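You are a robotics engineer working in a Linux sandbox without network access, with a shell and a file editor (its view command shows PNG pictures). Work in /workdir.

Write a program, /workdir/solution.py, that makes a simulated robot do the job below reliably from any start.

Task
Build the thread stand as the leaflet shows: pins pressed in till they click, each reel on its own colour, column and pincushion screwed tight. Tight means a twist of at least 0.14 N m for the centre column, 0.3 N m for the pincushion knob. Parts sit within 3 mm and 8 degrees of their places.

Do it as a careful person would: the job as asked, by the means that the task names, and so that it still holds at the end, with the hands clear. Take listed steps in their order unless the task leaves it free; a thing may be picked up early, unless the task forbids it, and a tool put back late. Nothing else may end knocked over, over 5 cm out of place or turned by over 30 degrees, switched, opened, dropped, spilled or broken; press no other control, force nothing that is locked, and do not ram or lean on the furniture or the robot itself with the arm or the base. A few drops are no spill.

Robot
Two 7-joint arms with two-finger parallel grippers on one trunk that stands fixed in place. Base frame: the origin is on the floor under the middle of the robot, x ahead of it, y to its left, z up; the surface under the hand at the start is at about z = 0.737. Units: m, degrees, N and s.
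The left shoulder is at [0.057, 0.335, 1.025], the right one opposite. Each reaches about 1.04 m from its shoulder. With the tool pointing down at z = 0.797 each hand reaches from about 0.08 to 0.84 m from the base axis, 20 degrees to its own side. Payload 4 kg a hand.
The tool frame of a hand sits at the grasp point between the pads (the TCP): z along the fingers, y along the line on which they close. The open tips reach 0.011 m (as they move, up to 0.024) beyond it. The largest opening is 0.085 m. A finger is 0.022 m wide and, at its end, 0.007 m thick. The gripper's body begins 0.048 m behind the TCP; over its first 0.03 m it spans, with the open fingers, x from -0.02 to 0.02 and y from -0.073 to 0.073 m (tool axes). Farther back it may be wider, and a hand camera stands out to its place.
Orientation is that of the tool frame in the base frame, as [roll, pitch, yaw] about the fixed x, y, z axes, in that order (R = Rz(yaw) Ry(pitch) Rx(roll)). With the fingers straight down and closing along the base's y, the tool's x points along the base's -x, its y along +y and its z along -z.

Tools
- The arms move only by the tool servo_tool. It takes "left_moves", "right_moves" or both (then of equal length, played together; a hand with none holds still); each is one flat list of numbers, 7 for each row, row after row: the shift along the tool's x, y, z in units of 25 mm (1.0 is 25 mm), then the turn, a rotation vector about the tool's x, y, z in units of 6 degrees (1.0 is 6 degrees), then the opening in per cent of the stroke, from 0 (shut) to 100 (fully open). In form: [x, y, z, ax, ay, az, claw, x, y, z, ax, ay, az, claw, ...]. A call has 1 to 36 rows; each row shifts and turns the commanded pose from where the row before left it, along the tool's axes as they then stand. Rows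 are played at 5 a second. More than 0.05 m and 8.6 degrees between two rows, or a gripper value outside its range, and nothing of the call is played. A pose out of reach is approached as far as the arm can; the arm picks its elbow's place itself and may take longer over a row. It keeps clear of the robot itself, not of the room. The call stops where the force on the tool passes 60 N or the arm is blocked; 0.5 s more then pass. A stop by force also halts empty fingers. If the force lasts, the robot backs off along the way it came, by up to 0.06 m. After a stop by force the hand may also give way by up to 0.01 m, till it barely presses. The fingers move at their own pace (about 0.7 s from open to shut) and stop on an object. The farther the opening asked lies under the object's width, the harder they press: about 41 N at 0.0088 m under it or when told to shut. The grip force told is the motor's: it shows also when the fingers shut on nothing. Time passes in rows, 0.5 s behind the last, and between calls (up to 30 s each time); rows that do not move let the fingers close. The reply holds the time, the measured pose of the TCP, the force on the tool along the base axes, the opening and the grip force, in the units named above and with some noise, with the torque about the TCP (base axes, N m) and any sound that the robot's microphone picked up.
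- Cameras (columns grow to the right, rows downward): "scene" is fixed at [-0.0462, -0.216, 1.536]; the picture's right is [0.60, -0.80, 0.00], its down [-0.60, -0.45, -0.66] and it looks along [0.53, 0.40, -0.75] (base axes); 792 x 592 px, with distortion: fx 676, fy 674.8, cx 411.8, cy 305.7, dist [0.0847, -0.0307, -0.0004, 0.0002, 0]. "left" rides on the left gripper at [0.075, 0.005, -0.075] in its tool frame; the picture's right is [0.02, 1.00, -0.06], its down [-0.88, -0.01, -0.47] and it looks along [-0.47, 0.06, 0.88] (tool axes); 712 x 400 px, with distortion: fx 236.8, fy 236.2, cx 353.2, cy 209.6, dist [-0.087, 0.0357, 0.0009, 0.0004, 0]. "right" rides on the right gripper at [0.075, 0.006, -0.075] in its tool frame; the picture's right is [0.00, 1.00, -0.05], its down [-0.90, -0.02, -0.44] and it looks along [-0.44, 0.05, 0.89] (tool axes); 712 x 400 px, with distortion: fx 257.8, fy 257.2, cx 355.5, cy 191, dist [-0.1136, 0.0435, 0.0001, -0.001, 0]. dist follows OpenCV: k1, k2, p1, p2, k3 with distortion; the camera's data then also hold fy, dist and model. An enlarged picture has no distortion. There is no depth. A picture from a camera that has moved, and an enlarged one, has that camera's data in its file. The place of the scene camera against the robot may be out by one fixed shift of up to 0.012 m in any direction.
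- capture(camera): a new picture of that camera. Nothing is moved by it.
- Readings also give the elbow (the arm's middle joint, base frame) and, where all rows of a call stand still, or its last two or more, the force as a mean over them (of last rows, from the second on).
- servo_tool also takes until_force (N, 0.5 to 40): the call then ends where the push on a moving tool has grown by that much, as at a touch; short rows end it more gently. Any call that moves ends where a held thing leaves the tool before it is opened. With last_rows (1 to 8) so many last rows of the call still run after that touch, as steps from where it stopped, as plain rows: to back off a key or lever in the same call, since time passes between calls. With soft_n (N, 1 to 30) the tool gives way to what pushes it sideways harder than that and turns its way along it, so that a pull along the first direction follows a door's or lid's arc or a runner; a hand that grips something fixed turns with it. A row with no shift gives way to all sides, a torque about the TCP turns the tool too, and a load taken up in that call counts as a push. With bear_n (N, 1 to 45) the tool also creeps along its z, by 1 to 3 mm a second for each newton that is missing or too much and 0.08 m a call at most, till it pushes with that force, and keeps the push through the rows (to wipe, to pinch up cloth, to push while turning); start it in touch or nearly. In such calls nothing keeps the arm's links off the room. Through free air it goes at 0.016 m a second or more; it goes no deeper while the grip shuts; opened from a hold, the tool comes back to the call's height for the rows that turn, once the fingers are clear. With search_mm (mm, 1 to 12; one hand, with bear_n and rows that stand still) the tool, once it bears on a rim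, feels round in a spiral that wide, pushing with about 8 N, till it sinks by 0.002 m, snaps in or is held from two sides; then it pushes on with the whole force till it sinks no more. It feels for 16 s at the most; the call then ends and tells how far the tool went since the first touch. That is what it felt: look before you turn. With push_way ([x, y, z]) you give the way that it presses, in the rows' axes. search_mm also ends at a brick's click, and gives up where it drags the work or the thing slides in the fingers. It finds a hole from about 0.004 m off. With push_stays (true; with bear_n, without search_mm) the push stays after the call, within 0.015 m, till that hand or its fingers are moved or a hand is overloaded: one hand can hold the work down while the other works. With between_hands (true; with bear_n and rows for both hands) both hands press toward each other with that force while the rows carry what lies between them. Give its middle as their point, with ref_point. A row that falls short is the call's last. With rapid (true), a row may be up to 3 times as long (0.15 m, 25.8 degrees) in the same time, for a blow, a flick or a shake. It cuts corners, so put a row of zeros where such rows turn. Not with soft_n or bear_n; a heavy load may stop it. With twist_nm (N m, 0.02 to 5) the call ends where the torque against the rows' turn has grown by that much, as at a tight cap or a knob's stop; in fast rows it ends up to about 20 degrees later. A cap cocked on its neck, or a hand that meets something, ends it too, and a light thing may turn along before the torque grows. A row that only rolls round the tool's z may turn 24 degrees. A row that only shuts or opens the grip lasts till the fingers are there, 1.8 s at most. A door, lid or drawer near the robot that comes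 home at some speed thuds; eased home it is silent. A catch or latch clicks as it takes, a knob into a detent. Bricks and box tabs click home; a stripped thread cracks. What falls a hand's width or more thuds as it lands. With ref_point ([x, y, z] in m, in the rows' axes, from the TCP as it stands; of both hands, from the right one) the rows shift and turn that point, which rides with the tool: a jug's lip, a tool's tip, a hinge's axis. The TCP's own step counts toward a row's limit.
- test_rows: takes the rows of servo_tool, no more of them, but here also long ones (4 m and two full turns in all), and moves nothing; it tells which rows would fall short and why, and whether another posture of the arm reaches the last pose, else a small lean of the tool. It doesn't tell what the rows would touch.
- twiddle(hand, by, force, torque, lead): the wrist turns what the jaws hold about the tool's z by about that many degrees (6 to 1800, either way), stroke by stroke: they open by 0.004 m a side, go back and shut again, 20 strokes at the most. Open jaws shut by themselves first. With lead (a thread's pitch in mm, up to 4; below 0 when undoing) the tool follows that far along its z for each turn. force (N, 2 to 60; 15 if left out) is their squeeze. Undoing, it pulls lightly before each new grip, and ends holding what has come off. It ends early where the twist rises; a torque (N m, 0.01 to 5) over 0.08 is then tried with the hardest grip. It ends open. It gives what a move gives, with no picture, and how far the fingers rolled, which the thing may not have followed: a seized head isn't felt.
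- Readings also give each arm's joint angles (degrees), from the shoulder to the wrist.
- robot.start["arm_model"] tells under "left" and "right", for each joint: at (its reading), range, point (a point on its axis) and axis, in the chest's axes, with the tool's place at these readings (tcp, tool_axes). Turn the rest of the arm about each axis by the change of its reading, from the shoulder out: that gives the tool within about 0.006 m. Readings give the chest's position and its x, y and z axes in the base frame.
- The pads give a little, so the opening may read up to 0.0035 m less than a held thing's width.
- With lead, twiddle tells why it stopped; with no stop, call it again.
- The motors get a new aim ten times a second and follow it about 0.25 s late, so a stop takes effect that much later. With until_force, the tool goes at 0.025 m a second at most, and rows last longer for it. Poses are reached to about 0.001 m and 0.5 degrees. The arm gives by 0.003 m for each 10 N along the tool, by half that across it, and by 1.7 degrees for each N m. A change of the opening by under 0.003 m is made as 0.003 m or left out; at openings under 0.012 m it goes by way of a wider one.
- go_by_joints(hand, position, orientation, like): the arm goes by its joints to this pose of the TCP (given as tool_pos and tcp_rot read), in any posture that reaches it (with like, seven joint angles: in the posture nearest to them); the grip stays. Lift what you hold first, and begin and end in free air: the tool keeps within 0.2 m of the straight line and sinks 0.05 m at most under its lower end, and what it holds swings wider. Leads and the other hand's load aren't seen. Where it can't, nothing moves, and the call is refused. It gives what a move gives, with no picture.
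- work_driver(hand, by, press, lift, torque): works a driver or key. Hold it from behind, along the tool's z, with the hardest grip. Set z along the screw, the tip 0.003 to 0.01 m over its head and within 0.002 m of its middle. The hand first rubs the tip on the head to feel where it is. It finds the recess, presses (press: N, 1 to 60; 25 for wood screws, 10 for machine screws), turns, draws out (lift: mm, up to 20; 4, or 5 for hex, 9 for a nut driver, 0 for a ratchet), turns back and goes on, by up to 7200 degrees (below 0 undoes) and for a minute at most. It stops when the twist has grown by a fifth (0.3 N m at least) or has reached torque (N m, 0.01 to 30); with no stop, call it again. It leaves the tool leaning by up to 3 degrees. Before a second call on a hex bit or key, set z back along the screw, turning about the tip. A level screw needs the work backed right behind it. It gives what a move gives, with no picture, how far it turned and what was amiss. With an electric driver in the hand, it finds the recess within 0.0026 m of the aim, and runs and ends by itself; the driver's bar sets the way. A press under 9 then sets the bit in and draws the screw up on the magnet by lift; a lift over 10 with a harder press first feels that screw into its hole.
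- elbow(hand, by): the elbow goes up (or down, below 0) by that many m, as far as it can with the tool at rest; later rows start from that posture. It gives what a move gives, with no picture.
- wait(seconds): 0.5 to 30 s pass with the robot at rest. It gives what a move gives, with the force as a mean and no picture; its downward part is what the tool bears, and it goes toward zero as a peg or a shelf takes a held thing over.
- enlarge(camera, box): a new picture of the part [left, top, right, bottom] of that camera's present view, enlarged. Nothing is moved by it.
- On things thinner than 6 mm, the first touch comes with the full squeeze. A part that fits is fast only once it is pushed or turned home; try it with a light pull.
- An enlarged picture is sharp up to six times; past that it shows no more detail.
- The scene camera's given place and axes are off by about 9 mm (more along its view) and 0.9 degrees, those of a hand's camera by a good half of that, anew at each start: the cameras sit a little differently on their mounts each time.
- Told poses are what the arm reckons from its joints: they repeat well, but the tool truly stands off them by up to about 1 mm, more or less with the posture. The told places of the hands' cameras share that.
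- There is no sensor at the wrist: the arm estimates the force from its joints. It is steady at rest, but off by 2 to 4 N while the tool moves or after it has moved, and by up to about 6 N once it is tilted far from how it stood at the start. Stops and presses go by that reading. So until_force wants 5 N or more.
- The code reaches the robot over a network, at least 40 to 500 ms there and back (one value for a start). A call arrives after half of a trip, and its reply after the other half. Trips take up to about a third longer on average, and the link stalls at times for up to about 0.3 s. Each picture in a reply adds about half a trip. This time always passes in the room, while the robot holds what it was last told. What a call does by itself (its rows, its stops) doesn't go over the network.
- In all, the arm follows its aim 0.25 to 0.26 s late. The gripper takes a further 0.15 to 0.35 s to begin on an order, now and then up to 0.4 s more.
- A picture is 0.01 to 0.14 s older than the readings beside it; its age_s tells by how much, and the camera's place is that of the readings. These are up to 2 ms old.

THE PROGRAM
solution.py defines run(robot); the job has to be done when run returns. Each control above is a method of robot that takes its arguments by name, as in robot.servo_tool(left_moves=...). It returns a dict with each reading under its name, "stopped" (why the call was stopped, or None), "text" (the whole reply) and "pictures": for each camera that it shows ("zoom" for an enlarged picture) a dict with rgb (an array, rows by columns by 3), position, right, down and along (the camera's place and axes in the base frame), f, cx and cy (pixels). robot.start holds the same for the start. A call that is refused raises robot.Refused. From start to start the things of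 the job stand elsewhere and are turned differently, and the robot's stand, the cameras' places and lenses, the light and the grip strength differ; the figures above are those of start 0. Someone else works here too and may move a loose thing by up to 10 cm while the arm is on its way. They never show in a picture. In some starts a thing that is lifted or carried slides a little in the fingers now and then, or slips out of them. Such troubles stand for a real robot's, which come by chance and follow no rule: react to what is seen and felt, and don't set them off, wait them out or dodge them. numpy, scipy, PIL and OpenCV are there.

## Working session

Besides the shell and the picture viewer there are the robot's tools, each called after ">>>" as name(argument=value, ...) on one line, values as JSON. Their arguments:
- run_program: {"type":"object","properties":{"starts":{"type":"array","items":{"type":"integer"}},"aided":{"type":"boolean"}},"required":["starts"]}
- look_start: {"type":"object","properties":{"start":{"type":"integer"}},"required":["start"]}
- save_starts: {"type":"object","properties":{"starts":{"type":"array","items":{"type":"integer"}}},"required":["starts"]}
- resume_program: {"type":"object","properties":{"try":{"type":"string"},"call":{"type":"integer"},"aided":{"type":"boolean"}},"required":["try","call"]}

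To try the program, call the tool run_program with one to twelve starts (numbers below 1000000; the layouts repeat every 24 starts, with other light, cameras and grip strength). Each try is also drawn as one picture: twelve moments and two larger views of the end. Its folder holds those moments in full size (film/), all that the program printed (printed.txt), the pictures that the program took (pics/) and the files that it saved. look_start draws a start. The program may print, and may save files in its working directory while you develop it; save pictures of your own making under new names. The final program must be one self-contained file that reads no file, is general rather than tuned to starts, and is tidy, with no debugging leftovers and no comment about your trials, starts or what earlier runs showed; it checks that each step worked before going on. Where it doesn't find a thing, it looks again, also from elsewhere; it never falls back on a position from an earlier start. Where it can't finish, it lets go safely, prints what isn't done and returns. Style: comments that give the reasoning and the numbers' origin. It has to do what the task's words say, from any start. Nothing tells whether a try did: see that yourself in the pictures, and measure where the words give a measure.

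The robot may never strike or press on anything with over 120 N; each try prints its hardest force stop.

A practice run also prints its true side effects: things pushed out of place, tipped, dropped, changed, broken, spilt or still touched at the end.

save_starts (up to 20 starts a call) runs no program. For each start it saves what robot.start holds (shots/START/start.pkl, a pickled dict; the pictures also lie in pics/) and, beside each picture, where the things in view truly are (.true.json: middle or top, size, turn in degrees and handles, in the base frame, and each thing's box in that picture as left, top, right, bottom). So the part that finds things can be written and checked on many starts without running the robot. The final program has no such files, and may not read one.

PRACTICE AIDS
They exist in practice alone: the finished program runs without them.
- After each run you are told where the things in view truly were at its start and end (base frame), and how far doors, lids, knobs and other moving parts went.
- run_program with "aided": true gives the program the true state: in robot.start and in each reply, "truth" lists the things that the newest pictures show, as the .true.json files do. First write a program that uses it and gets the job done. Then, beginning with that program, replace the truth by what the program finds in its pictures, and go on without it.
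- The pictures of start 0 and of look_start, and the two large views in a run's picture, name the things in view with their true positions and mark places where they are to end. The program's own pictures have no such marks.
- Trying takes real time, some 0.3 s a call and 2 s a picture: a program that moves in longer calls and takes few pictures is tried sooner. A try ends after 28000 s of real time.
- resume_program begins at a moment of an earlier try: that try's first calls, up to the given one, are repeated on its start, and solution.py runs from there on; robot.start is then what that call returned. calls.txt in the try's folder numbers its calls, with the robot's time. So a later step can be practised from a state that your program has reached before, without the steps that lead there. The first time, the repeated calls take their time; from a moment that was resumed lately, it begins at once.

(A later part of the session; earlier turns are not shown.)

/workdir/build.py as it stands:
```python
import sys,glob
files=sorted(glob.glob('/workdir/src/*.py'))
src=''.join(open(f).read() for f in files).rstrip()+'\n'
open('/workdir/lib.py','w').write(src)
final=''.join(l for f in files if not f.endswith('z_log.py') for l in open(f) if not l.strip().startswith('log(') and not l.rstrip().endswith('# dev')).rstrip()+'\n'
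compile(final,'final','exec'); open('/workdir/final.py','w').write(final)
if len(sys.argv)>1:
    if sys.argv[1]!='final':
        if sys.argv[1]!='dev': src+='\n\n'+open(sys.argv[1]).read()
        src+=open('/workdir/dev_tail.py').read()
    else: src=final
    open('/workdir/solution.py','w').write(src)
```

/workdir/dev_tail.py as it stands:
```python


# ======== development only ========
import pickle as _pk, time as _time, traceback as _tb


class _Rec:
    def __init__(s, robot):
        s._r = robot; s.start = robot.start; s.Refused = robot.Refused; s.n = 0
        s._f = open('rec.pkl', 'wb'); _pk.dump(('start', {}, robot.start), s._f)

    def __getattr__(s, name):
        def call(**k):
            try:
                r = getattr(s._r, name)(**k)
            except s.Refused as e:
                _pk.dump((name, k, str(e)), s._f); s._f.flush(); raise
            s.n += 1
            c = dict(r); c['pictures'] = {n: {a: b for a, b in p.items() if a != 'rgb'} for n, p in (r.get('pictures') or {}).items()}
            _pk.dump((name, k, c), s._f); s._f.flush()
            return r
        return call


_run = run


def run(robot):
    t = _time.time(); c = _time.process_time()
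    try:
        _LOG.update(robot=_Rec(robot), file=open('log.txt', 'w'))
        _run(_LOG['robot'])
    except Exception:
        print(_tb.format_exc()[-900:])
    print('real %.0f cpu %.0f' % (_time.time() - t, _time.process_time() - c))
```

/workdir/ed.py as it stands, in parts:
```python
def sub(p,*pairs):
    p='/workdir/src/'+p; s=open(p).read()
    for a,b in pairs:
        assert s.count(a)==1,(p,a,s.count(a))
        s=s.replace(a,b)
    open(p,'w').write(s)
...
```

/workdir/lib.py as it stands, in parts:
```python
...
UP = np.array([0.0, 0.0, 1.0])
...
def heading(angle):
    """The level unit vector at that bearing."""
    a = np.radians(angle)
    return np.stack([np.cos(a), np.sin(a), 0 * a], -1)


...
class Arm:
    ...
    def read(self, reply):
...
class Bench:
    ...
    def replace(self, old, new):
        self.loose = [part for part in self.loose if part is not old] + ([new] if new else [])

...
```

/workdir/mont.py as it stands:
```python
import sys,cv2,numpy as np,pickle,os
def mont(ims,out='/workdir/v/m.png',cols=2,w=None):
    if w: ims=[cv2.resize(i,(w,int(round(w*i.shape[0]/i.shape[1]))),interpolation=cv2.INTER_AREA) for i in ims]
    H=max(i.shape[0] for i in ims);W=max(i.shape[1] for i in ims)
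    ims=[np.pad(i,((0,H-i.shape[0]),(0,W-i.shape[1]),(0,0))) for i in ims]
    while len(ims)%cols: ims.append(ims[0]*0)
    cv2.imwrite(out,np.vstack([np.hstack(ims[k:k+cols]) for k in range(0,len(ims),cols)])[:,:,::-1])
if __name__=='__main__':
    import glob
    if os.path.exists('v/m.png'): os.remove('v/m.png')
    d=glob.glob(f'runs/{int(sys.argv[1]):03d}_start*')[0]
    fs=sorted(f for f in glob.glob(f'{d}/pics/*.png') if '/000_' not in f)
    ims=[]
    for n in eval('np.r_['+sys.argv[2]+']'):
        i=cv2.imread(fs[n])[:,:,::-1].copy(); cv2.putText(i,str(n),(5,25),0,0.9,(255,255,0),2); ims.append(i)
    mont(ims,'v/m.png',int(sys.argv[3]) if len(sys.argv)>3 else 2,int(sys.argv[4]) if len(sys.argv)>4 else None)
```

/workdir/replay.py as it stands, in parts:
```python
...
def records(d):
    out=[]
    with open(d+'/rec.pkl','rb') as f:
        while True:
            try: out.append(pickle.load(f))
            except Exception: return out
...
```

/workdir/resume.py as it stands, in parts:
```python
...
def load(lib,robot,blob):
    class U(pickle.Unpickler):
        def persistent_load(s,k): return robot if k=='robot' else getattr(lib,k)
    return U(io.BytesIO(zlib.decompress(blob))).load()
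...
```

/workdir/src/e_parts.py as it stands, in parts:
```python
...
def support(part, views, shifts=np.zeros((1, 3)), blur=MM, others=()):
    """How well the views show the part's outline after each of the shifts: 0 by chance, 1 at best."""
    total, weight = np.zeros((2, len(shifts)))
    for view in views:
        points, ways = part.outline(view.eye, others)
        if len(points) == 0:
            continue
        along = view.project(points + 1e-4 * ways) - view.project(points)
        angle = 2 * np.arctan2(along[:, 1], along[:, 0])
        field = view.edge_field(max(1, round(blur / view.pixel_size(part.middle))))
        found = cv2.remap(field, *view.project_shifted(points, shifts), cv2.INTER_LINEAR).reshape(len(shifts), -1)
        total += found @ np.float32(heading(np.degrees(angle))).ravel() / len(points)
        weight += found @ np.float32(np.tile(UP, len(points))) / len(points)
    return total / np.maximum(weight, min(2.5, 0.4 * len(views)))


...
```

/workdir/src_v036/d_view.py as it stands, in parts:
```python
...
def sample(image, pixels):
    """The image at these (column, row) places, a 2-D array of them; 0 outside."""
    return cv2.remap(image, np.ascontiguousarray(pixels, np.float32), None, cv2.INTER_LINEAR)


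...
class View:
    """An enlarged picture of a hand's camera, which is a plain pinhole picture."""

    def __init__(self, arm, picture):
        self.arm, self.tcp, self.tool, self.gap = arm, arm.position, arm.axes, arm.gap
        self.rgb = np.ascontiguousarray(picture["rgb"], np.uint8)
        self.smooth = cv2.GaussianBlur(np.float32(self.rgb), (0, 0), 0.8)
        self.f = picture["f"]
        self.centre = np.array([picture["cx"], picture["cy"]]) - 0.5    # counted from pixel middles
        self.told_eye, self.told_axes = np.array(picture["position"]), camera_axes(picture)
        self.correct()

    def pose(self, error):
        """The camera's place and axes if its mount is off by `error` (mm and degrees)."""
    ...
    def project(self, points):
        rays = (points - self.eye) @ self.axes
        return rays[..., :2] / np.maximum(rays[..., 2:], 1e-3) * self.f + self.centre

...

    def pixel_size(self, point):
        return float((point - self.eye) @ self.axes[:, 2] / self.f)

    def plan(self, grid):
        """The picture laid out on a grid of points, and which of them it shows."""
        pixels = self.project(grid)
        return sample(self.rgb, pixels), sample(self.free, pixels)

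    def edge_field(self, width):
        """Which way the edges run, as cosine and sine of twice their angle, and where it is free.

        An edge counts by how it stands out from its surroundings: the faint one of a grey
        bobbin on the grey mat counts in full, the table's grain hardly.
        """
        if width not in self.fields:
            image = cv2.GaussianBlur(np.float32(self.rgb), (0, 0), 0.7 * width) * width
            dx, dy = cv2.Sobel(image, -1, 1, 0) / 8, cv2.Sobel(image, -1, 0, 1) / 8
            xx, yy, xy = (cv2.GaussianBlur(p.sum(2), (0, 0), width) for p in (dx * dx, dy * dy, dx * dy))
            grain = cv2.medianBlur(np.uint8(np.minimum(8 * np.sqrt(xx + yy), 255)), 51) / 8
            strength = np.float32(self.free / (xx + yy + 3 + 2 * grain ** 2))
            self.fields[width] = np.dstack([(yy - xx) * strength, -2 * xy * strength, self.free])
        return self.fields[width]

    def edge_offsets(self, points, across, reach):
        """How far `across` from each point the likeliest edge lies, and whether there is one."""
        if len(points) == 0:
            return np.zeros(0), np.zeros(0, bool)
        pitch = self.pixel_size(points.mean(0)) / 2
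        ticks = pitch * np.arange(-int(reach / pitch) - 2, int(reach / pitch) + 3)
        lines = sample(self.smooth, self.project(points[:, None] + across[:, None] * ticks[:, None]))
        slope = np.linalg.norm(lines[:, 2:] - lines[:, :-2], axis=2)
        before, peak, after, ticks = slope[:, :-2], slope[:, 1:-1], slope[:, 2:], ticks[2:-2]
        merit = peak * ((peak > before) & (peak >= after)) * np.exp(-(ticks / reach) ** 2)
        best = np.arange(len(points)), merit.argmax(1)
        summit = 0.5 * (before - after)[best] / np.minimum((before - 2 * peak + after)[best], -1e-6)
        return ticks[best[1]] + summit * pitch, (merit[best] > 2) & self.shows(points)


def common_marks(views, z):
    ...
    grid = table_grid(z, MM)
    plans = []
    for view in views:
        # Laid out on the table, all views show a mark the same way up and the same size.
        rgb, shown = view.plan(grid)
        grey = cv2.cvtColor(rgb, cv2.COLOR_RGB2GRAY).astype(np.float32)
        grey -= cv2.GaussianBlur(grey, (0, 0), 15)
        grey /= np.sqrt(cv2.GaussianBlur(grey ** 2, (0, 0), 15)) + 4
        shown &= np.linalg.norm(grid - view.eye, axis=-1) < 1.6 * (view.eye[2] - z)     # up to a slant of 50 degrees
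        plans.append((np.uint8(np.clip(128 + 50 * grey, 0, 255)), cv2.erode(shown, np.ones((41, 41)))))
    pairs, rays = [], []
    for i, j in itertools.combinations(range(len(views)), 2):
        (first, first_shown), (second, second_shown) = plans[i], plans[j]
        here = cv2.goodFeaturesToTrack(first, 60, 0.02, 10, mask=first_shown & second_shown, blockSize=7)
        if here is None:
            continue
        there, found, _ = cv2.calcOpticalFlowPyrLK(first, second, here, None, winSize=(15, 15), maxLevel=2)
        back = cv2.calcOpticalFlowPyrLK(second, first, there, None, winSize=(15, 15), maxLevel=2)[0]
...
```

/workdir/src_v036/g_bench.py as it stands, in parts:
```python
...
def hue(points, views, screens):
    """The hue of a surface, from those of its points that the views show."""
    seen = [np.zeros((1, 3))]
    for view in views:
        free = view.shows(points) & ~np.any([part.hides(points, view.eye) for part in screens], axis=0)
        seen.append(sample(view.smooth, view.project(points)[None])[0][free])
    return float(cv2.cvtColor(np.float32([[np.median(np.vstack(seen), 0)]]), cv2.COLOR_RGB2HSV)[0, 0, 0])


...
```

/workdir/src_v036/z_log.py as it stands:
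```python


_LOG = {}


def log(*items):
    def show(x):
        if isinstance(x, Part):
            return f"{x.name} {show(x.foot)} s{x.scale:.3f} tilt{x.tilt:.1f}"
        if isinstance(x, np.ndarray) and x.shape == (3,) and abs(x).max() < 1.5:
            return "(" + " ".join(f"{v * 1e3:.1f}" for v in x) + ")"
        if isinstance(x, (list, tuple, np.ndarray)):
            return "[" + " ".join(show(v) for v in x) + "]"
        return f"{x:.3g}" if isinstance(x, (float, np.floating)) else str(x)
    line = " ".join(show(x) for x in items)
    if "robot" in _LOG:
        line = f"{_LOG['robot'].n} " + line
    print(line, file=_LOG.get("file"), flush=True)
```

>>> resume_program(try="036_start2004", call=813, aided=true)

```text
start 2004: the program ran to its end; ended at 1917 s after 1 calls; force stops 0; side effects: the hand isn't clear of stand cushion; picture: runs/037_start2004/film.png
truly, at the start (base frame, m): thread stand base middle [0.474, -0.074, 0.766], turned -73.0 degrees; red cotton reel middle [0.423, 0.252, 0.77], turned 96.0 degrees; orange cotton reel middle [0.295, 0.032, 0.77], turned -96.0 degrees; yellow cotton reel middle [0.305, 0.178, 0.77], turned 104.0 degrees; green cotton reel middle [0.472, 0.044, 0.77], turned 144.0 degrees; blue cotton reel middle [0.311, 0.135, 0.77], turned 65.0 degrees; purple cotton reel middle [0.437, 0.326, 0.77], turned 116.0 degrees; wound bobbin middle [0.356, -0.082, 0.754], turned 28.0 degrees; wound bobbin middle [0.345, -0.478, 0.754], turned 101.0 degrees; wound bobbin middle [0.313, -0.351, 0.754], turned -177.0 degrees; wound bobbin middle [0.454, -0.252, 0.754], turned 75.0 degrees; wound bobbin middle [0.438, -0.446, 0.754], turned -67.0 degrees; bobbin tier middle [0.588, -0.391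, 0.762], turned -18.0 degrees; spool pin middle [0.56, 0.098, 0.779], turned -89.0 degrees; spool pin middle [0.559, 0.137, 0.779], turned -73.0 degrees; spool pin middle [0.531, 0.171, 0.779], turned 173.0 degrees
truly, at the end (base frame, m): thread stand base middle [0.473, -0.073, 0.766], turned -84.0 degrees; red cotton reel middle [0.411, -0.081, 0.794], turned 91.0 degrees; orange cotton reel middle [0.448, -0.132, 0.794], turned -101.0 degrees; yellow cotton reel middle [0.51, -0.125, 0.794], turned 111.0 degrees; green cotton reel middle [0.536, -0.066, 0.794], turned 73.0 degrees; blue cotton reel middle [0.498, -0.016, 0.794], turned 63.0 degrees; purple cotton reel middle [0.436, -0.023, 0.794], turned 97.0 degrees; wound bobbin middle [0.441, -0.076, 0.88], turned -9.0 degrees; wound bobbin middle [0.428, -0.177, 0.754], turned 177.0 degrees; wound bobbin middle [0.458, -0.04, 0.869], turned 30.0 degrees; wound bobbin middle [0.5, -0.049, 0.869], turned 106.0 degrees; wound bobbin middle [0.505, -0.092, 0.869], turned -52.0 degrees; bobbin tier middle [0.473, -0.073, 0.87], turned -11.0 degrees; spool pin middle [0.436, -0.023, 0.791], turned -111.0 degrees; spool pin middle [0.498, -0.016, 0.791], turned -75.0 degrees; spool pin middle [0.447, -0.131, 0.791], turned 168.0 degrees
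start 1916.0 [0.4405, 0.42, 1.03] [-179.9, 0.0, -0.1] [0.7, -1.0, -0.5] [0.23, 0.02, -0.27] 0.0301 the twist at the wrist rose to the torque asked for thud
-0.27]
left_finger_gap: 0.0301
left_grasp_force: 0.0
left_joint angles: [-18.3, 12.8, -6.0, 95.1, 1.4, 72.2, 12.1]
left_elbow: [0.1459, 0.364, 1.4351]
right_tool_pos: [0.4722, -0.0733, 0.9098]
right_tcp_rot: [-179.9, -1.3, -9.2]
right_wrist_force: [-0.2, -0.5, -0.6]
right_mean force: [-0.29, -0.35, -0.53]
right_torque: [0.1, -0.11, 0.11]
right_finger_gap: 0.0637
right_grasp_force: 0.0
right_joint angles: [40.0, 30.6, 11.8, 92.0, -6.3, 57.0, -35.7]
right_elbow: [0.229, -0.196, 1.3859]
chest position: [-0.0001, 0.0001, 1.0247]
chest axes: [[1.0, 0.0, 0.0], [0.0, 1.0, 0.0], [0.0, 0.0, 1.0]]
heard: thud
fingers rolled: 461.0
strokes: 5
stopped: the twist at the wrist rose to the torque asked for
    [('d base', [473, -73, 766], 0), ('bobbin', [441, -76, 880], 43), ('bobbin', [428, -177, 754], 180), ('bobbin', [458, -40, 869], 0), ('bobbin', [500, -49, 869], 0), ('bobbin', [505, -92, 869], 0), ('n tier', [473, -73, 870], 0)]
real 1 cpu 0
```

View /workdir/runs/036_start2008/film.png

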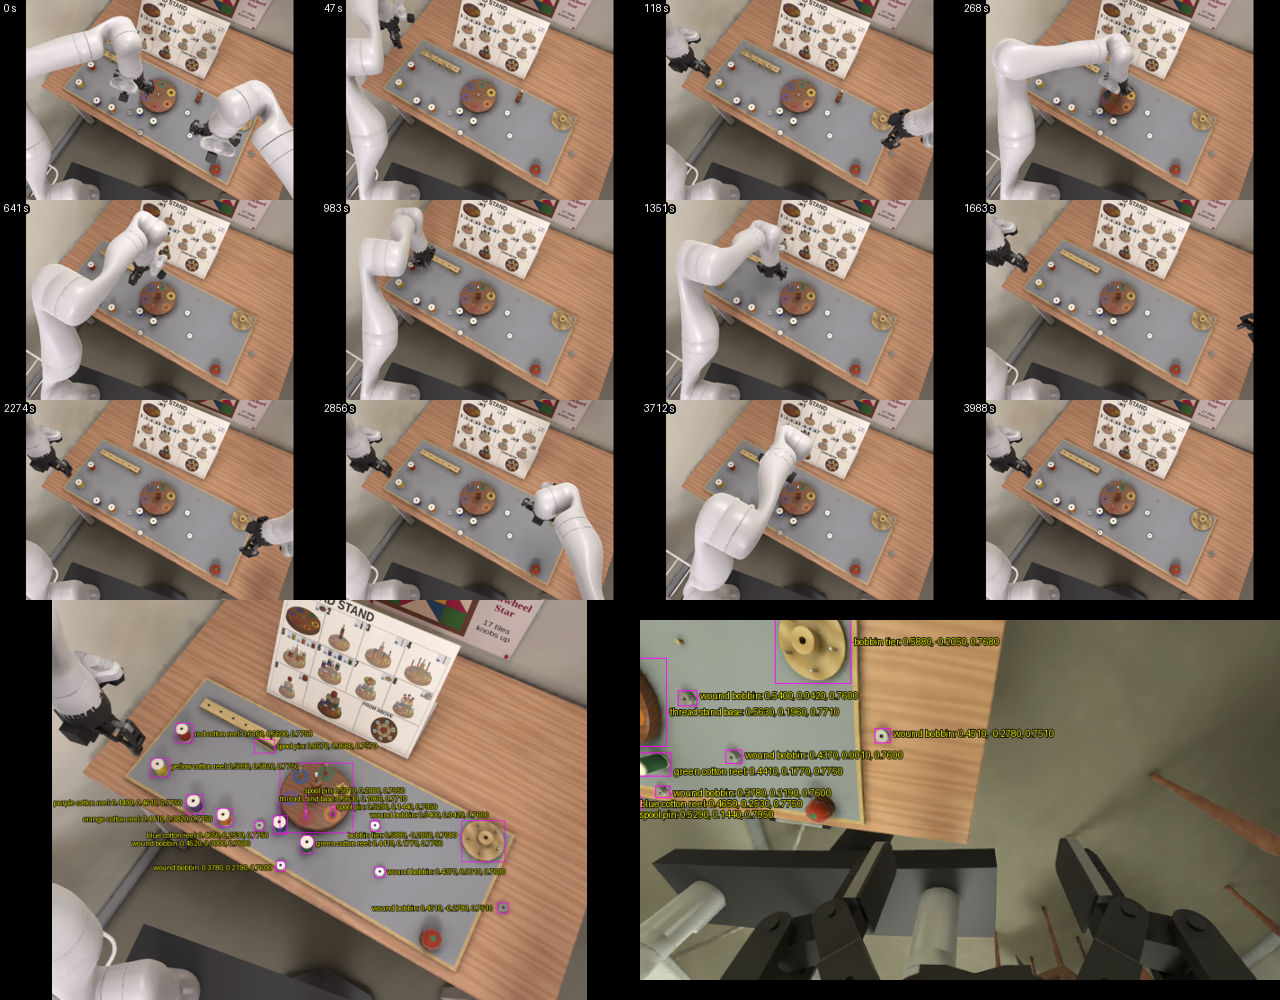

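```bash
cd /workdir; cat > e40.py <<'E'
def run(robot):
    def show(r,tag):
        print(tag,r.get('time'),r.get('right_tool_pos'),r.get('right_tcp_rot'),r.get('right_wrist_force'),r.get('right_torque'),r.get('fingers rolled'),r.get('strokes'),(r.get('stopped') or '')[:200],r.get('heard'))
    def see():
        r=robot.capture(camera='scene')
        print('   ',[(t['name'][-4:],[round(x*1e3) for x in t['centre']],t.get('tilt')) for t in r['truth'] if 'bobbin' in t['name'] or 'base' in t['name']])
    show(robot.start,'start')
    show(robot.twiddle(hand='right', by=720, force=20, torque=0.3, lead=1.25),'tw'); see()
E
python3 build.py e40.py; python3 - <<'E'
import glob,re
from replay import *
import collections
for d in sorted(glob.glob('runs/03[045]_start*')):
    R=records(d); out=[]
    for n,(name,k,r) in enumerate(R):
        if name=='twiddle' and isinstance(r,dict):
            h=k['hand']; ro=r[h+'_tcp_rot']
            out.append('%d/%d%s%s'%(r.get('fingers rolled',0),r.get('strokes',0),'*' if r['stopped'] else '',r.get('heard') or '')+('(%.1f)'%np.hypot(abs(ro[0])-180,ro[1]) if r['stopped'] else ''))
    print(d[5:],' '.join(out))
E
```

```text
030_start10 720/5 481/5*(0.7) 720/5 720/5 720/5 480/5*(0.8)
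030_start16 720/5 720/5 290/4*(0.9) 720/5 720/5 586/6*(0.3)
030_start17 720/6 720/5 193/4*(1.0) 720/5 710/5 502/5*(0.8)
030_start18 720/5 720/5 8/2*(0.3) 720/5 720/5 720/5 426/5*(0.5)
030_start19 720/5 720/5 158/3*(0.2) 720/5 720/5 720/5 105/3*(0.2)
030_start20 720/5 720/5 32/2*(0.3) 180/2*thud(0.3)
030_start21 720/5 720/5 297/4*(0.4) 720/5 720/5 349/4*(1.1)
030_start23 720/5 720/5 192/4*(0.4) 720/5 710/5 720/5 11/2*(0.2)
030_start4 720/5 511/5*(0.4) 720/5 720/5 434/5*(0.4)
030_start6 720/5 720/5 229/4*(0.7) 720/5 720/5 688/6*(0.3)
034_start1011 720/5 523/5*(0.4) 720/5 720/5 720/5 317/4*(0.9)
034_start1013 720/5 720/5 164/3*(0.3)
034_start1016 720/6 627/6*(0.5) 720/6 720/6 720/6 363/5*(1.8)
034_start1019 720/5 720/5 118/3*(0.9) 720/5 720/5 641/6*(0.5)
034_start1021 720/5 684/6*(0.2) 720/5 720/5 720/5 141/3*(0.4)
034_start1023 720/5 662/6*(0.3) 720/5 720/5 570/6*(1.1)
034_start1028 720/5 720/5 32/2*(0.1) 720/5 720/5 641/6*(1.0)
034_start1030 720/5 522/5*(0.3) 720/5 720/5 720/5 42/2*(0.1)
035_start1013 720/5 720/5 203/4*(0.8) 720/5 720/5 683/6*(0.8)
035_start1021 720/5 684/6*(0.4) 720/5 720/5 720/5 141/3*(0.2)
035_start1030 720/5 521/5*(0.6) 720/5 720/5 720/5 42/2*(0.6)
035_start1035 720/5 523/5*(0.5) 720/5 720/5 720/5 317/4*(0.7)
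035_start1037 720/5 720/5 201/4*(0.4) 720/5 720/5 689/6*(0.6)
035_start1040 720/6 620/6*(0.9) 720/6 720/6 720/6 363/5*(1.2)
035_start1047 720/5 662/6*(0.1) 720/5 720/5 570/6*(0.4)
035_start1050 720/5 685/6*(0.8) 720/5 720/5 720/5 447/5*(0.4)
```

>>> resume_program(try="036_start2004", call=812, aided=true)

```text
start 2004: the program ran to its end; ended at 1917 s after 2 calls; force stops 0; side effects: the hand isn't clear of stand bobbin3; picture: runs/038_start2004/film.png
truly, at the start (base frame, m): thread stand base middle [0.474, -0.074, 0.766], turned -73.0 degrees; red cotton reel middle [0.423, 0.252, 0.77], turned 96.0 degrees; orange cotton reel middle [0.295, 0.032, 0.77], turned -96.0 degrees; yellow cotton reel middle [0.305, 0.178, 0.77], turned 104.0 degrees; green cotton reel middle [0.472, 0.044, 0.77], turned 144.0 degrees; blue cotton reel middle [0.311, 0.135, 0.77], turned 65.0 degrees; purple cotton reel middle [0.437, 0.326, 0.77], turned 116.0 degrees; wound bobbin middle [0.356, -0.082, 0.754], turned 28.0 degrees; wound bobbin middle [0.345, -0.478, 0.754], turned 101.0 degrees; wound bobbin middle [0.313, -0.351, 0.754], turned -177.0 degrees; wound bobbin middle [0.454, -0.252, 0.754], turned 75.0 degrees; wound bobbin middle [0.438, -0.446, 0.754], turned -67.0 degrees; bobbin tier middle [0.588, -0.391, 0.762], turned -18.0 degrees; spool pin middle [0.56, 0.098, 0.779], turned -89.0 degrees; spool pin middle [0.559, 0.137, 0.779], turned -73.0 degrees; spool pin middle [0.531, 0.171, 0.779], turned 173.0 degrees
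truly, at the end (base frame, m): thread stand base middle [0.473, -0.073, 0.766], turned -84.0 degrees; red cotton reel middle [0.411, -0.081, 0.794], turned 91.0 degrees; orange cotton reel middle [0.448, -0.132, 0.794], turned -101.0 degrees; yellow cotton reel middle [0.51, -0.125, 0.794], turned 111.0 degrees; green cotton reel middle [0.536, -0.066, 0.794], turned 73.0 degrees; blue cotton reel middle [0.498, -0.016, 0.794], turned 63.0 degrees; purple cotton reel middle [0.436, -0.023, 0.794], turned 97.0 degrees; wound bobbin middle [0.441, -0.076, 0.88], turned -9.0 degrees; wound bobbin middle [0.428, -0.177, 0.754], turned 177.0 degrees; wound bobbin middle [0.458, -0.04, 0.869], turned 30.0 degrees; wound bobbin middle [0.5, -0.049, 0.869], turned 106.0 degrees; wound bobbin middle [0.505, -0.092, 0.869], turned -52.0 degrees; bobbin tier middle [0.473, -0.073, 0.87], turned -11.0 degrees; spool pin middle [0.436, -0.023, 0.791], turned -111.0 degrees; spool pin middle [0.498, -0.016, 0.791], turned -75.0 degrees; spool pin middle [0.447, -0.131, 0.791], turned 168.0 degrees
start 1861.2 [0.4727, -0.0724, 0.9104] [-179.8, 0.3, -145.6] [0.4, -2.0, 0.0] [0.21, -0.05, 0.38] None None  None
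tw 1916.0 [0.4725, -0.0733, 0.9099] [-179.9, -1.3, -9.2] [-0.2, -0.5, -0.6] [0.1, -0.11, 0.11] 461.0 5 the twist at the wrist rose to the torque asked for thud
    [('base', [473, -73, 766], 0), ('bbin', [441, -76, 880], 43), ('bbin', [428, -177, 754], 180), ('bbin', [458, -40, 869], 0), ('bbin', [500, -49, 869], 0), ('bbin', [505, -92, 869], 0), ('tier', [473, -73, 870], 0)]
real 202 cpu 0
```

```bash
cd /workdir && sed -i 's/by=720, force=20, torque=0.3, lead=1.25/by=720, force=20, lead=1.25/' e40.py && python3 build.py e40.py; grep -l "twiddle" e*.py | head -20; grep -h "twiddle" runs/0[01]*_start*/solution.py | sort | uniq -c | cut -c1-200
```

```text
e40.py
      5             log("  twiddle", arm.position - seat.foot, arm.gap, arm.torque, [l for l in reply["text"].split("\n") if not l.startswith(("left_", "right_", "chest"))])
      8             log("  twiddle", arm.position - start, turns, reply["time"], arm.stopped, arm.heard)
      4             reply = arm.call("twiddle", hand=arm.side, by=720, force=20, torque=0.3, lead=LEAD / MM)
      4             reply = arm.call("twiddle", hand=arm.side, by=720, force=20, torque=TWIST, lead=LEAD / MM)
      5             reply = arm.robot.twiddle(hand=arm.side, by=1800, force=20, torque=0.5, lead=1.25)
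      1         a.last=robot.twiddle(hand=h,by=1080,lead=1.25,torque=0.2); a.show(h,'twiddle'); a.held(h,110)
```

>>> resume_program(try="036_start2004", call=812, aided=true)

```text
start 2004: the program ran to its end; ended at 1936 s after 2 calls; force stops 0; side effects: the hand isn't clear of stand bobbin3; picture: runs/039_start2004/film.png
truly, at the start (base frame, m): thread stand base middle [0.474, -0.074, 0.766], turned -73.0 degrees; red cotton reel middle [0.423, 0.252, 0.77], turned 96.0 degrees; orange cotton reel middle [0.295, 0.032, 0.77], turned -96.0 degrees; yellow cotton reel middle [0.305, 0.178, 0.77], turned 104.0 degrees; green cotton reel middle [0.472, 0.044, 0.77], turned 144.0 degrees; blue cotton reel middle [0.311, 0.135, 0.77], turned 65.0 degrees; purple cotton reel middle [0.437, 0.326, 0.77], turned 116.0 degrees; wound bobbin middle [0.356, -0.082, 0.754], turned 28.0 degrees; wound bobbin middle [0.345, -0.478, 0.754], turned 101.0 degrees; wound bobbin middle [0.313, -0.351, 0.754], turned -177.0 degrees; wound bobbin middle [0.454, -0.252, 0.754], turned 75.0 degrees; wound bobbin middle [0.438, -0.446, 0.754], turned -67.0 degrees; bobbin tier middle [0.588, -0.391, 0.762], turned -18.0 degrees; spool pin middle [0.56, 0.098, 0.779], turned -89.0 degrees; spool pin middle [0.559, 0.137, 0.779], turned -73.0 degrees; spool pin middle [0.531, 0.171, 0.779], turned 173.0 degrees
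truly, at the end (base frame, m): thread stand base middle [0.473, -0.073, 0.766], turned -98.0 degrees; red cotton reel middle [0.41, -0.065, 0.794], turned 77.0 degrees; orange cotton reel middle [0.434, -0.123, 0.794], turned -115.0 degrees; yellow cotton reel middle [0.497, -0.131, 0.794], turned 97.0 degrees; green cotton reel middle [0.535, -0.081, 0.794], turned 59.0 degrees; blue cotton reel middle [0.511, -0.023, 0.794], turned 49.0 degrees; purple cotton reel middle [0.449, -0.015, 0.794], turned 83.0 degrees; wound bobbin middle [0.441, -0.069, 0.88], turned -21.0 degrees; wound bobbin middle [0.428, -0.177, 0.754], turned 177.0 degrees; wound bobbin middle [0.465, -0.037, 0.869], turned 18.0 degrees; wound bobbin middle [0.504, -0.054, 0.869], turned 94.0 degrees; wound bobbin middle [0.501, -0.097, 0.869], turned -63.0 degrees; bobbin tier middle [0.473, -0.073, 0.87], turned -23.0 degrees; spool pin middle [0.449, -0.014, 0.791], turned -125.0 degrees; spool pin middle [0.511, -0.023, 0.791], turned -89.0 degrees; spool pin middle [0.434, -0.122, 0.791], turned 154.0 degrees
start 1861.2 [0.4727, -0.0724, 0.9104] [-179.8, 0.3, -145.6] [0.4, -2.0, 0.0] [0.21, -0.05, 0.38] None None  None
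tw 1935.2 [0.4722, -0.0741, 0.9103] [-179.8, -0.7, 93.2] [0.3, -0.7, 0.3] [-0.01, -0.08, 0.22] 480.0 7 it turns too hard, or the strokes slip, at about 0.66 N m thud
    [('base', [473, -73, 766], 0), ('bbin', [441, -69, 880], 44), ('bbin', [428, -177, 754], 180), ('bbin', [465, -37, 869], 0), ('bbin', [501, -97, 869], 0), ('tier', [473, -73, 870], 0)]
real 278 cpu 0
```

```bash
cd /workdir && python3 - <<'E'
s=open('e40.py').read()
s=s[:s.index("    show(robot.twiddle")]+"""    show(robot.twiddle(hand='right', by=432, force=20, torque=0.3, lead=1.25),'tw'); see()
"""
open('e40.py','w').write(s.replace("show(robot.start,'start')","show(robot.start,'start'); see()"))
E
python3 build.py e40.py
```

```text
(no output)
```

>>> resume_program(try="036_start2004", call=812, aided=true)

```text
start 2004: the program ran to its end; ended at 1908 s after 3 calls; force stops 0; side effects: the hand isn't clear of stand cushion; picture: runs/040_start2004/film.png
truly, at the start (base frame, m): thread stand base middle [0.474, -0.074, 0.766], turned -73.0 degrees; red cotton reel middle [0.423, 0.252, 0.77], turned 96.0 degrees; orange cotton reel middle [0.295, 0.032, 0.77], turned -96.0 degrees; yellow cotton reel middle [0.305, 0.178, 0.77], turned 104.0 degrees; green cotton reel middle [0.472, 0.044, 0.77], turned 144.0 degrees; blue cotton reel middle [0.311, 0.135, 0.77], turned 65.0 degrees; purple cotton reel middle [0.437, 0.326, 0.77], turned 116.0 degrees; wound bobbin middle [0.356, -0.082, 0.754], turned 28.0 degrees; wound bobbin middle [0.345, -0.478, 0.754], turned 101.0 degrees; wound bobbin middle [0.313, -0.351, 0.754], turned -177.0 degrees; wound bobbin middle [0.454, -0.252, 0.754], turned 75.0 degrees; wound bobbin middle [0.438, -0.446, 0.754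], turned -67.0 degrees; bobbin tier middle [0.588, -0.391, 0.762], turned -18.0 degrees; spool pin middle [0.56, 0.098, 0.779], turned -89.0 degrees; spool pin middle [0.559, 0.137, 0.779], turned -73.0 degrees; spool pin middle [0.531, 0.171, 0.779], turned 173.0 degrees
truly, at the end (base frame, m): thread stand base middle [0.473, -0.073, 0.766], turned -79.0 degrees; red cotton reel middle [0.412, -0.085, 0.794], turned 95.0 degrees; orange cotton reel middle [0.453, -0.133, 0.794], turned -97.0 degrees; yellow cotton reel middle [0.515, -0.121, 0.794], turned 115.0 degrees; green cotton reel middle [0.535, -0.061, 0.794], turned 78.0 degrees; blue cotton reel middle [0.494, -0.014, 0.794], turned 67.0 degrees; purple cotton reel middle [0.432, -0.026, 0.794], turned 101.0 degrees; wound bobbin middle [0.438, -0.078, 0.869], turned 31.0 degrees; wound bobbin middle [0.468, -0.108, 0.869], turned 115.0 degrees; wound bobbin middle [0.458, -0.041, 0.869], turned 5.0 degrees; wound bobbin middle [0.499, -0.047, 0.869], turned 110.0 degrees; wound bobbin middle [0.507, -0.088, 0.869], turned -47.0 degrees; bobbin tier middle [0.474, -0.073, 0.87], turned -8.0 degrees; spool pin middle [0.432, -0.026, 0.791], turned -106.0 degrees; spool pin middle [0.453, -0.133, 0.791], turned 172.0 degrees; spool pin middle [0.412, -0.085, 0.791], turned 58.0 degrees
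start 1861.2 [0.4727, -0.0724, 0.9104] [-179.8, 0.3, -145.6] [0.4, -2.0, 0.0] [0.21, -0.05, 0.38] None None  None
    [('base', [474, -73, 766], 0), ('bbin', [439, -79, 869], 0), ('bbin', [469, -109, 869], 0), ('bbin', [458, -41, 869], 0), ('bbin', [507, -88, 869], 0), ('tier', [474, -73, 870], 0)]
tw 1907.5 [0.4729, -0.073, 0.9105] [-179.0, -1.1, -37.6] [-0.1, -2.0, 0.3] [0.31, -0.21, 0.25] 432.0 4  None
    [('base', [473, -73, 766], 0), ('bbin', [438, -78, 869], 0), ('bbin', [468, -108, 869], 0), ('bbin', [458, -41, 869], 0), ('bbin', [507, -88, 869], 0), ('tier', [474, -73, 870], 0)]
real 163 cpu 0
```

```bash
cd /workdir; tail -n 4 runs/040_start2004/calls.txt; cat >> e40.py <<'E'
    show(robot.twiddle(hand='right', by=720, force=20, torque=0.3, lead=1.25),'tw'); see()
E
python3 build.py e40.py
```

```text
812 1861.2 s servo_tool
813 1861.7 s capture
814 1907.5 s twiddle
815 1907.9 s capture
```

>>> resume_program(try="036_start2004", call=812, aided=true)

```text
start 2004: the program ran to its end; ended at 1922 s after 5 calls; force stops 0; side effects: the hand isn't clear of stand cushion; picture: runs/041_start2004/film.png
truly, at the start (base frame, m): thread stand base middle [0.474, -0.074, 0.766], turned -73.0 degrees; red cotton reel middle [0.423, 0.252, 0.77], turned 96.0 degrees; orange cotton reel middle [0.295, 0.032, 0.77], turned -96.0 degrees; yellow cotton reel middle [0.305, 0.178, 0.77], turned 104.0 degrees; green cotton reel middle [0.472, 0.044, 0.77], turned 144.0 degrees; blue cotton reel middle [0.311, 0.135, 0.77], turned 65.0 degrees; purple cotton reel middle [0.437, 0.326, 0.77], turned 116.0 degrees; wound bobbin middle [0.356, -0.082, 0.754], turned 28.0 degrees; wound bobbin middle [0.345, -0.478, 0.754], turned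 101.0 degrees; wound bobbin middle [0.313, -0.351, 0.754], turned -177.0 degrees; wound bobbin middle [0.454, -0.252, 0.754], turned 75.0 degrees; wound bobbin middle [0.438, -0.446, 0.754], turned -67.0 degrees; bobbin tier middle [0.588, -0.391, 0.762], turned -18.0 degrees; spool pin middle [0.56, 0.098, 0.779], turned -89.0 degrees; spool pin middle [0.559, 0.137, 0.779], turned -73.0 degrees; spool pin middle [0.531, 0.171, 0.779], turned 173.0 degrees
truly, at the end (base frame, m): thread stand base middle [0.473, -0.073, 0.766], turned -79.0 degrees; red cotton reel middle [0.412, -0.085, 0.794], turned 95.0 degrees; orange cotton reel middle [0.453, -0.133, 0.794], turned -97.0 degrees; yellow cotton reel middle [0.515, -0.121, 0.794], turned 115.0 degrees; green cotton reel middle [0.535, -0.061, 0.794], turned 78.0 degrees; blue cotton reel middle [0.494, -0.014, 0.794], turned 67.0 degrees; purple cotton reel middle [0.433, -0.026, 0.794], turned 101.0 degrees; wound bobbin middle [0.439, -0.079, 0.869], turned 32.0 degrees; wound bobbin middle [0.469, -0.108, 0.869], turned 116.0 degrees; wound bobbin middle [0.457, -0.041, 0.869], turned 7.0 degrees; wound bobbin middle [0.499, -0.047, 0.869], turned 111.0 degrees; wound bobbin middle [0.507, -0.088, 0.869], turned -46.0 degrees; bobbin tier middle [0.474, -0.073, 0.87], turned -7.0 degrees; spool pin middle [0.432, -0.026, 0.791], turned -106.0 degrees; spool pin middle [0.453, -0.133, 0.791], turned 172.0 degrees; spool pin middle [0.412, -0.085, 0.791], turned 58.0 degrees
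start 1861.2 [0.4727, -0.0724, 0.9104] [-179.8, 0.3, -145.6] [0.4, -2.0, 0.0] [0.21, -0.05, 0.38] None None  None
    [('base', [474, -73, 766], 0), ('bbin', [439, -79, 869], 0), ('bbin', [469, -109, 869], 0), ('bbin', [458, -41, 869], 0), ('bbin', [507, -88, 869], 0), ('tier', [474, -73, 870], 0)]
tw 1907.5 [0.4726, -0.0728, 0.91] [-179.5, -1.0, -37.8] [0.4, -1.1, 0.5] [0.09, -0.13, 0.16] 432.0 4  None
    [('base', [473, -73, 766], 0), ('bbin', [439, -78, 869], 0), ('bbin', [468, -108, 869], 0), ('bbin', [458, -41, 869], 0), ('bbin', [507, -88, 869], 0), ('tier', [474, -73, 870], 0)]
tw 1921.5 [0.4727, -0.0728, 0.9106] [-179.5, -0.9, -58.3] [1.8, -1.2, 1.1] [0.11, 0.04, 0.2] 11.0 2 the twist at the wrist rose to the torque asked for None
    [('base', [473, -73, 766], 0), ('bbin', [439, -79, 869], 0), ('bbin', [469, -108, 869], 0), ('bbin', [457, -41, 869], 0), ('bbin', [507, -88, 869], 0), ('tier', [474, -73, 870], 0)]
real 227 cpu 0
```

```bash
cd /workdir && cat > story.py <<'E'
"""python3 story.py RUN START: list zoom pictures with camera place; with LO HI STEP: montage of the low ones"""
import glob,cv2,re,json,sys,numpy as np
from mont import mont
d=f'runs/{int(sys.argv[1]):03d}_start{sys.argv[2]}'
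fs=sorted(glob.glob(d+'/pics/*_zoom.png'),key=lambda f:int(re.search(r'/(\d+)_[a-z]+\.png',f)[1]))
calls=[l.split() for l in open(d+'/calls.txt') if 'enlarge' in l]
J=[json.load(open(f[:-4]+'.json')) for f in fs]
if len(sys.argv)==3:
    print(len(fs),len(calls))
    print(' '.join(c[0]+(':%d,%d'%(j['position'][0]*100,j['position'][1]*100)) if j['position'][2]<1.0 else '.' for c,j in zip(calls,J)))
else:
    ims=[]
    want=eval('np.r_['+sys.argv[3]+']')
    for c,f in zip(calls,fs):
        if int(c[0]) in want:
            i=cv2.imread(f)[:,:,::-1].copy(); cv2.putText(i,c[0]+' '+c[1],(5,25),0,0.9,(255,255,0),2); ims.append(i)
    mont(ims,cols=4,w=480)
E
python3 story.py 36 2008 | sed 's/\( \.\)\{4,\}/ S/g'
```

```text
514 514
. S 80:63,-2 84:67,3 88:69,0 96:69,0 100:64,17 101:64,17 . . . 145:62,38 148:65,31 151:60,31 159:60,31 165:42,19 166:42,19 182:42,20 187:62,41 190:67,34 193:62,34 201:62,34 205:48,8 206:48,8 224:47,8 229:64,41 232:72,42 235:70,37 243:70,37 S 322:64,48 326:68,42 330:63,42 339:63,42 344:61,6 345:61,6 361:61,6 368:74,49 371:72,56 374:77,55 382:77,55 387:69,18 388:69,18 398:69,18 403:74,52 406:69,58 409:74,59 421:67,53 428:68,49 431:63,55 434:68,56 442:68,56 446:64,31 447:64,31 463:65,31 S 614:69,33 618:71,40 622:74,37 S 699:64,15 702:64,20 S 925:67,13 928:65,8 931:61,12 S 1005:46,45 1009:39,50 1013:44,52 S 1238:69,16 1241:66,12 1244:62,15 S 1317:32,-16 1321:26,-12 1325:31,-10 S 1486:64,16 1490:64,21 S 1710:68,12 1713:65,9 1716:61,12 S 1790:69,14 1794:66,11 1799:62,14 S 1876:68,10 1879:69,17 1882:73,15 S
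```

```bash
cd /workdir && python3 story.py 36 2008 "229,232,235,243,322,326,330,339,614,618,622,699,702,925,928,931"
```

```text
(no output)
```

View /workdir/v/m.png

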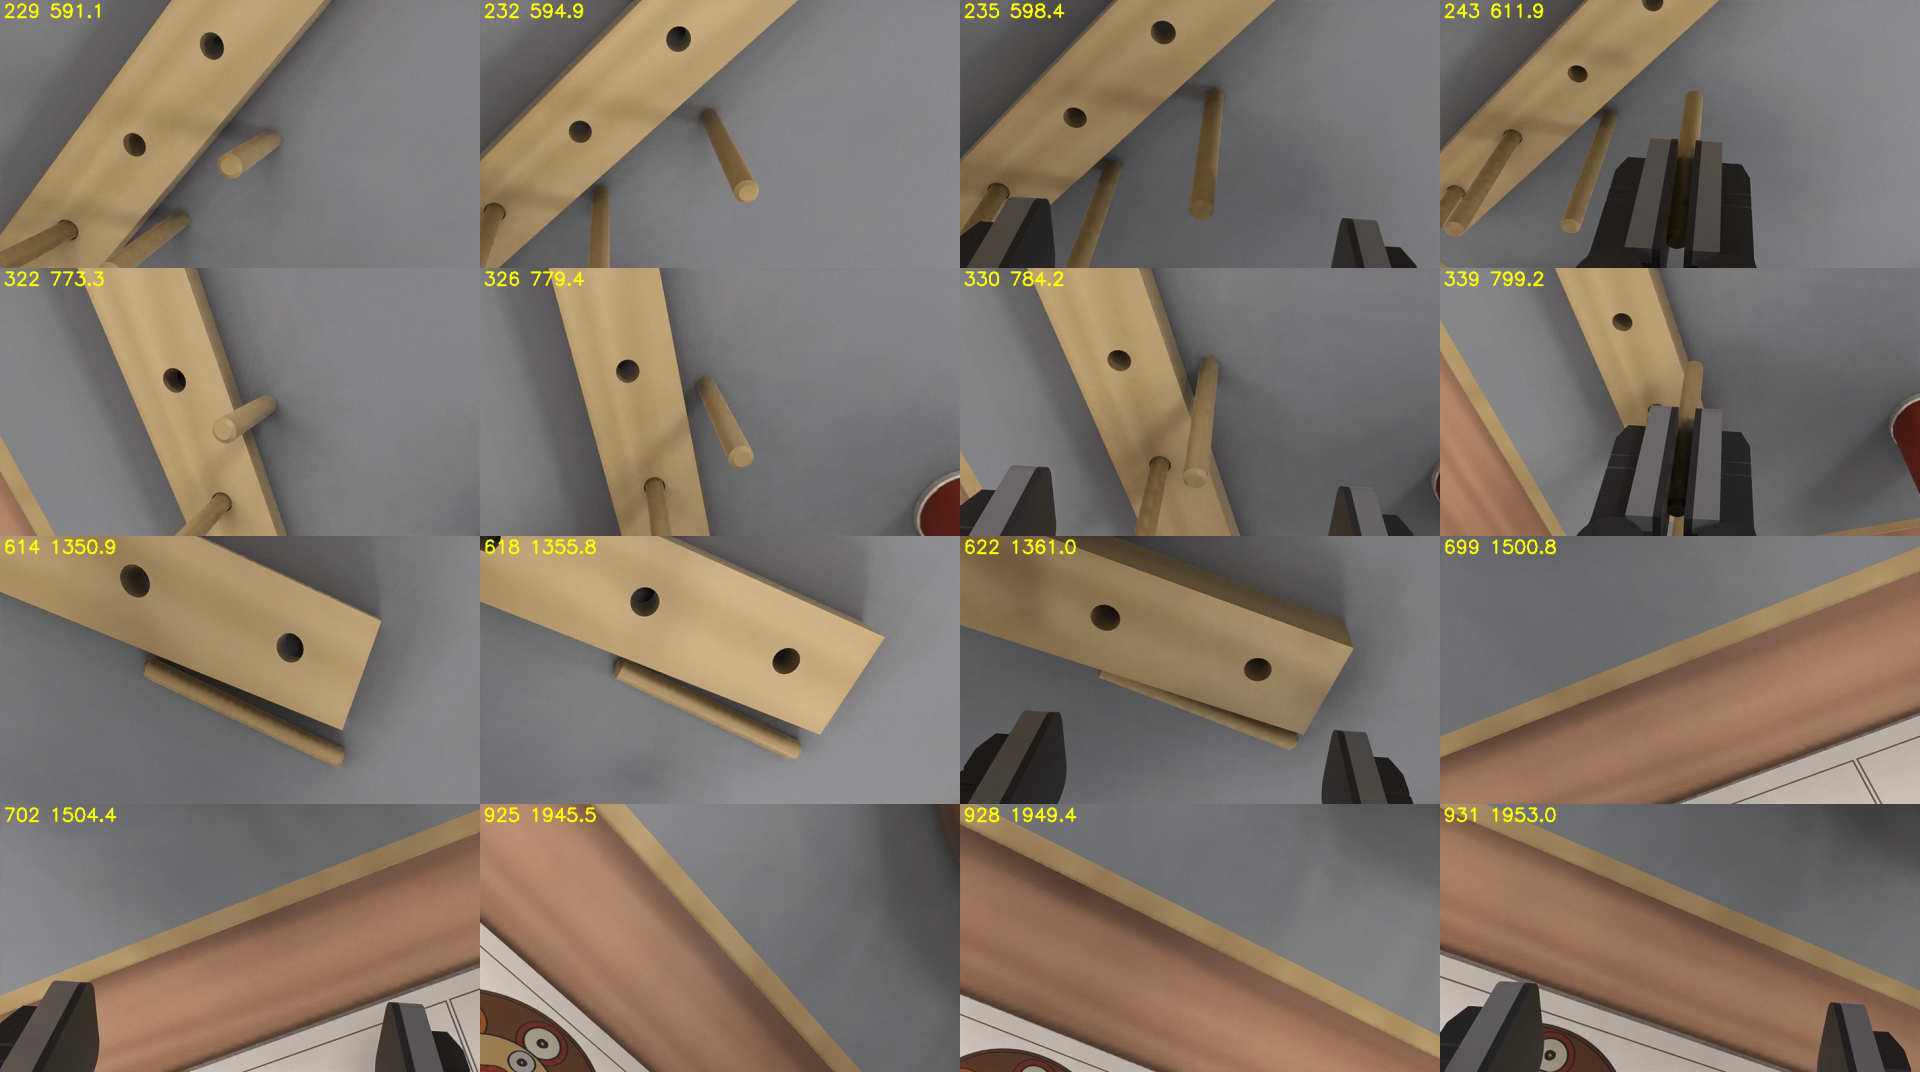

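>>> save_starts(starts=[2004,2008])

```text
shots/2004: start.pkl, pics/000_scene.true.json, pics/000_right.true.json, pics/000_left.true.json
shots/2008: start.pkl, pics/000_scene.true.json, pics/000_right.true.json, pics/000_left.true.json
```

```bash
cd /workdir && export OMP_NUM_THREADS=1; diff -rq src src_v036; python3 - <<'E'
from ed import *
sub('d_view.py',
('''    """An enlarged picture of a hand's camera, which is a plain pinhole picture."""
''','''    """An enlarged picture of a hand's camera, which is a plain pinhole picture.

    Two dozen of them are in use at once, so their images are kept as integers to spare memory.
    """
'''),
('cv2.GaussianBlur(np.float32(self.rgb), (0, 0), 0.8)','cv2.GaussianBlur(256 * np.uint16(self.rgb), (0, 0), 0.8)'),
('''    def pixel_size(self, point):
''','''    def colours(self, points):
        return sample(self.smooth, self.project(points)) / np.float32(256)

    def pixel_size(self, point):
'''),
('''        pixels = self.project(grid)
''','''        pixels = np.array([np.float32(self.project(row)) for row in grid])
'''),
('''        bobbin on the grey mat counts in full, the table's grain hardly.
''','''        bobbin on the grey mat counts in full, the table's grain hardly. The range from -1 to 1
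        is kept as 0 to 254.
'''),
('''            strength = np.float32(self.free / (xx + yy + 3 + 2 * grain ** 2))
            self.fields[width] = np.dstack([(yy - xx) * strength, -2 * xy * strength, self.free])
''','''            whole = np.float32(xx + yy + 3 + 2 * grain ** 2)
            self.fields[width] = np.dstack([np.uint8(127.5 + 127 * part / whole) * self.free
                                            for part in (yy - xx, -2 * xy, 0)])
'''),
('''        lines = sample(self.smooth, self.project(points[:, None] + across[:, None] * ticks[:, None]))
''','''        lines = self.colours(points[:, None] + across[:, None] * ticks[:, None])
'''),
('''        shown &= np.linalg.norm(grid - view.eye, axis=-1) < 1.6 * (view.eye[2] - z)     # up to a slant of 50 degrees
''','''        # Seen at a slant of over 50 degrees, a mark is too blurred.
        shown &= np.array([np.linalg.norm(row - view.eye, axis=1) < 1.6 * (view.eye[2] - z) for row in grid])
'''))
sub('e_parts.py',
('''        total += found @ np.float32(heading(np.degrees(angle))).ravel() / len(points)
        weight += found @ np.float32(np.tile(UP, len(points))) / len(points)
''','''        found = found * np.float32(1 / 127 / len(points))
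        cos, sin = np.cos(angle), np.sin(angle)
        total += found @ np.float32([cos, sin, -cos - sin]).T.ravel()       # the third takes the offset out
        weight += found @ np.float32(np.tile(UP, len(points)))
'''))
sub('g_bench.py',('sample(view.smooth, view.project(points)[None])[0][free]','view.colours(points[None])[0][free]'))
E
python3 build.py; python3 t34.py
```

```text
start peak 118 now 119 cpu 0.6
views 21 peak 191 now 191 cpu 0.9
calib peak 307 now 221 cpu 10.9
base peak 307 now 271 cpu 15.4
loose peak 365 now 317 cpu 79.9
83 [1.66, 1.39, 1.48, 1.55, 1.5, 1.48, 1.45, 1.43, 1.79, 1.77, 1.43, 1.36, 1.98, 1.54, 1.54, 1.49, 1.24, 1.23, 1.39, 1.08]
```

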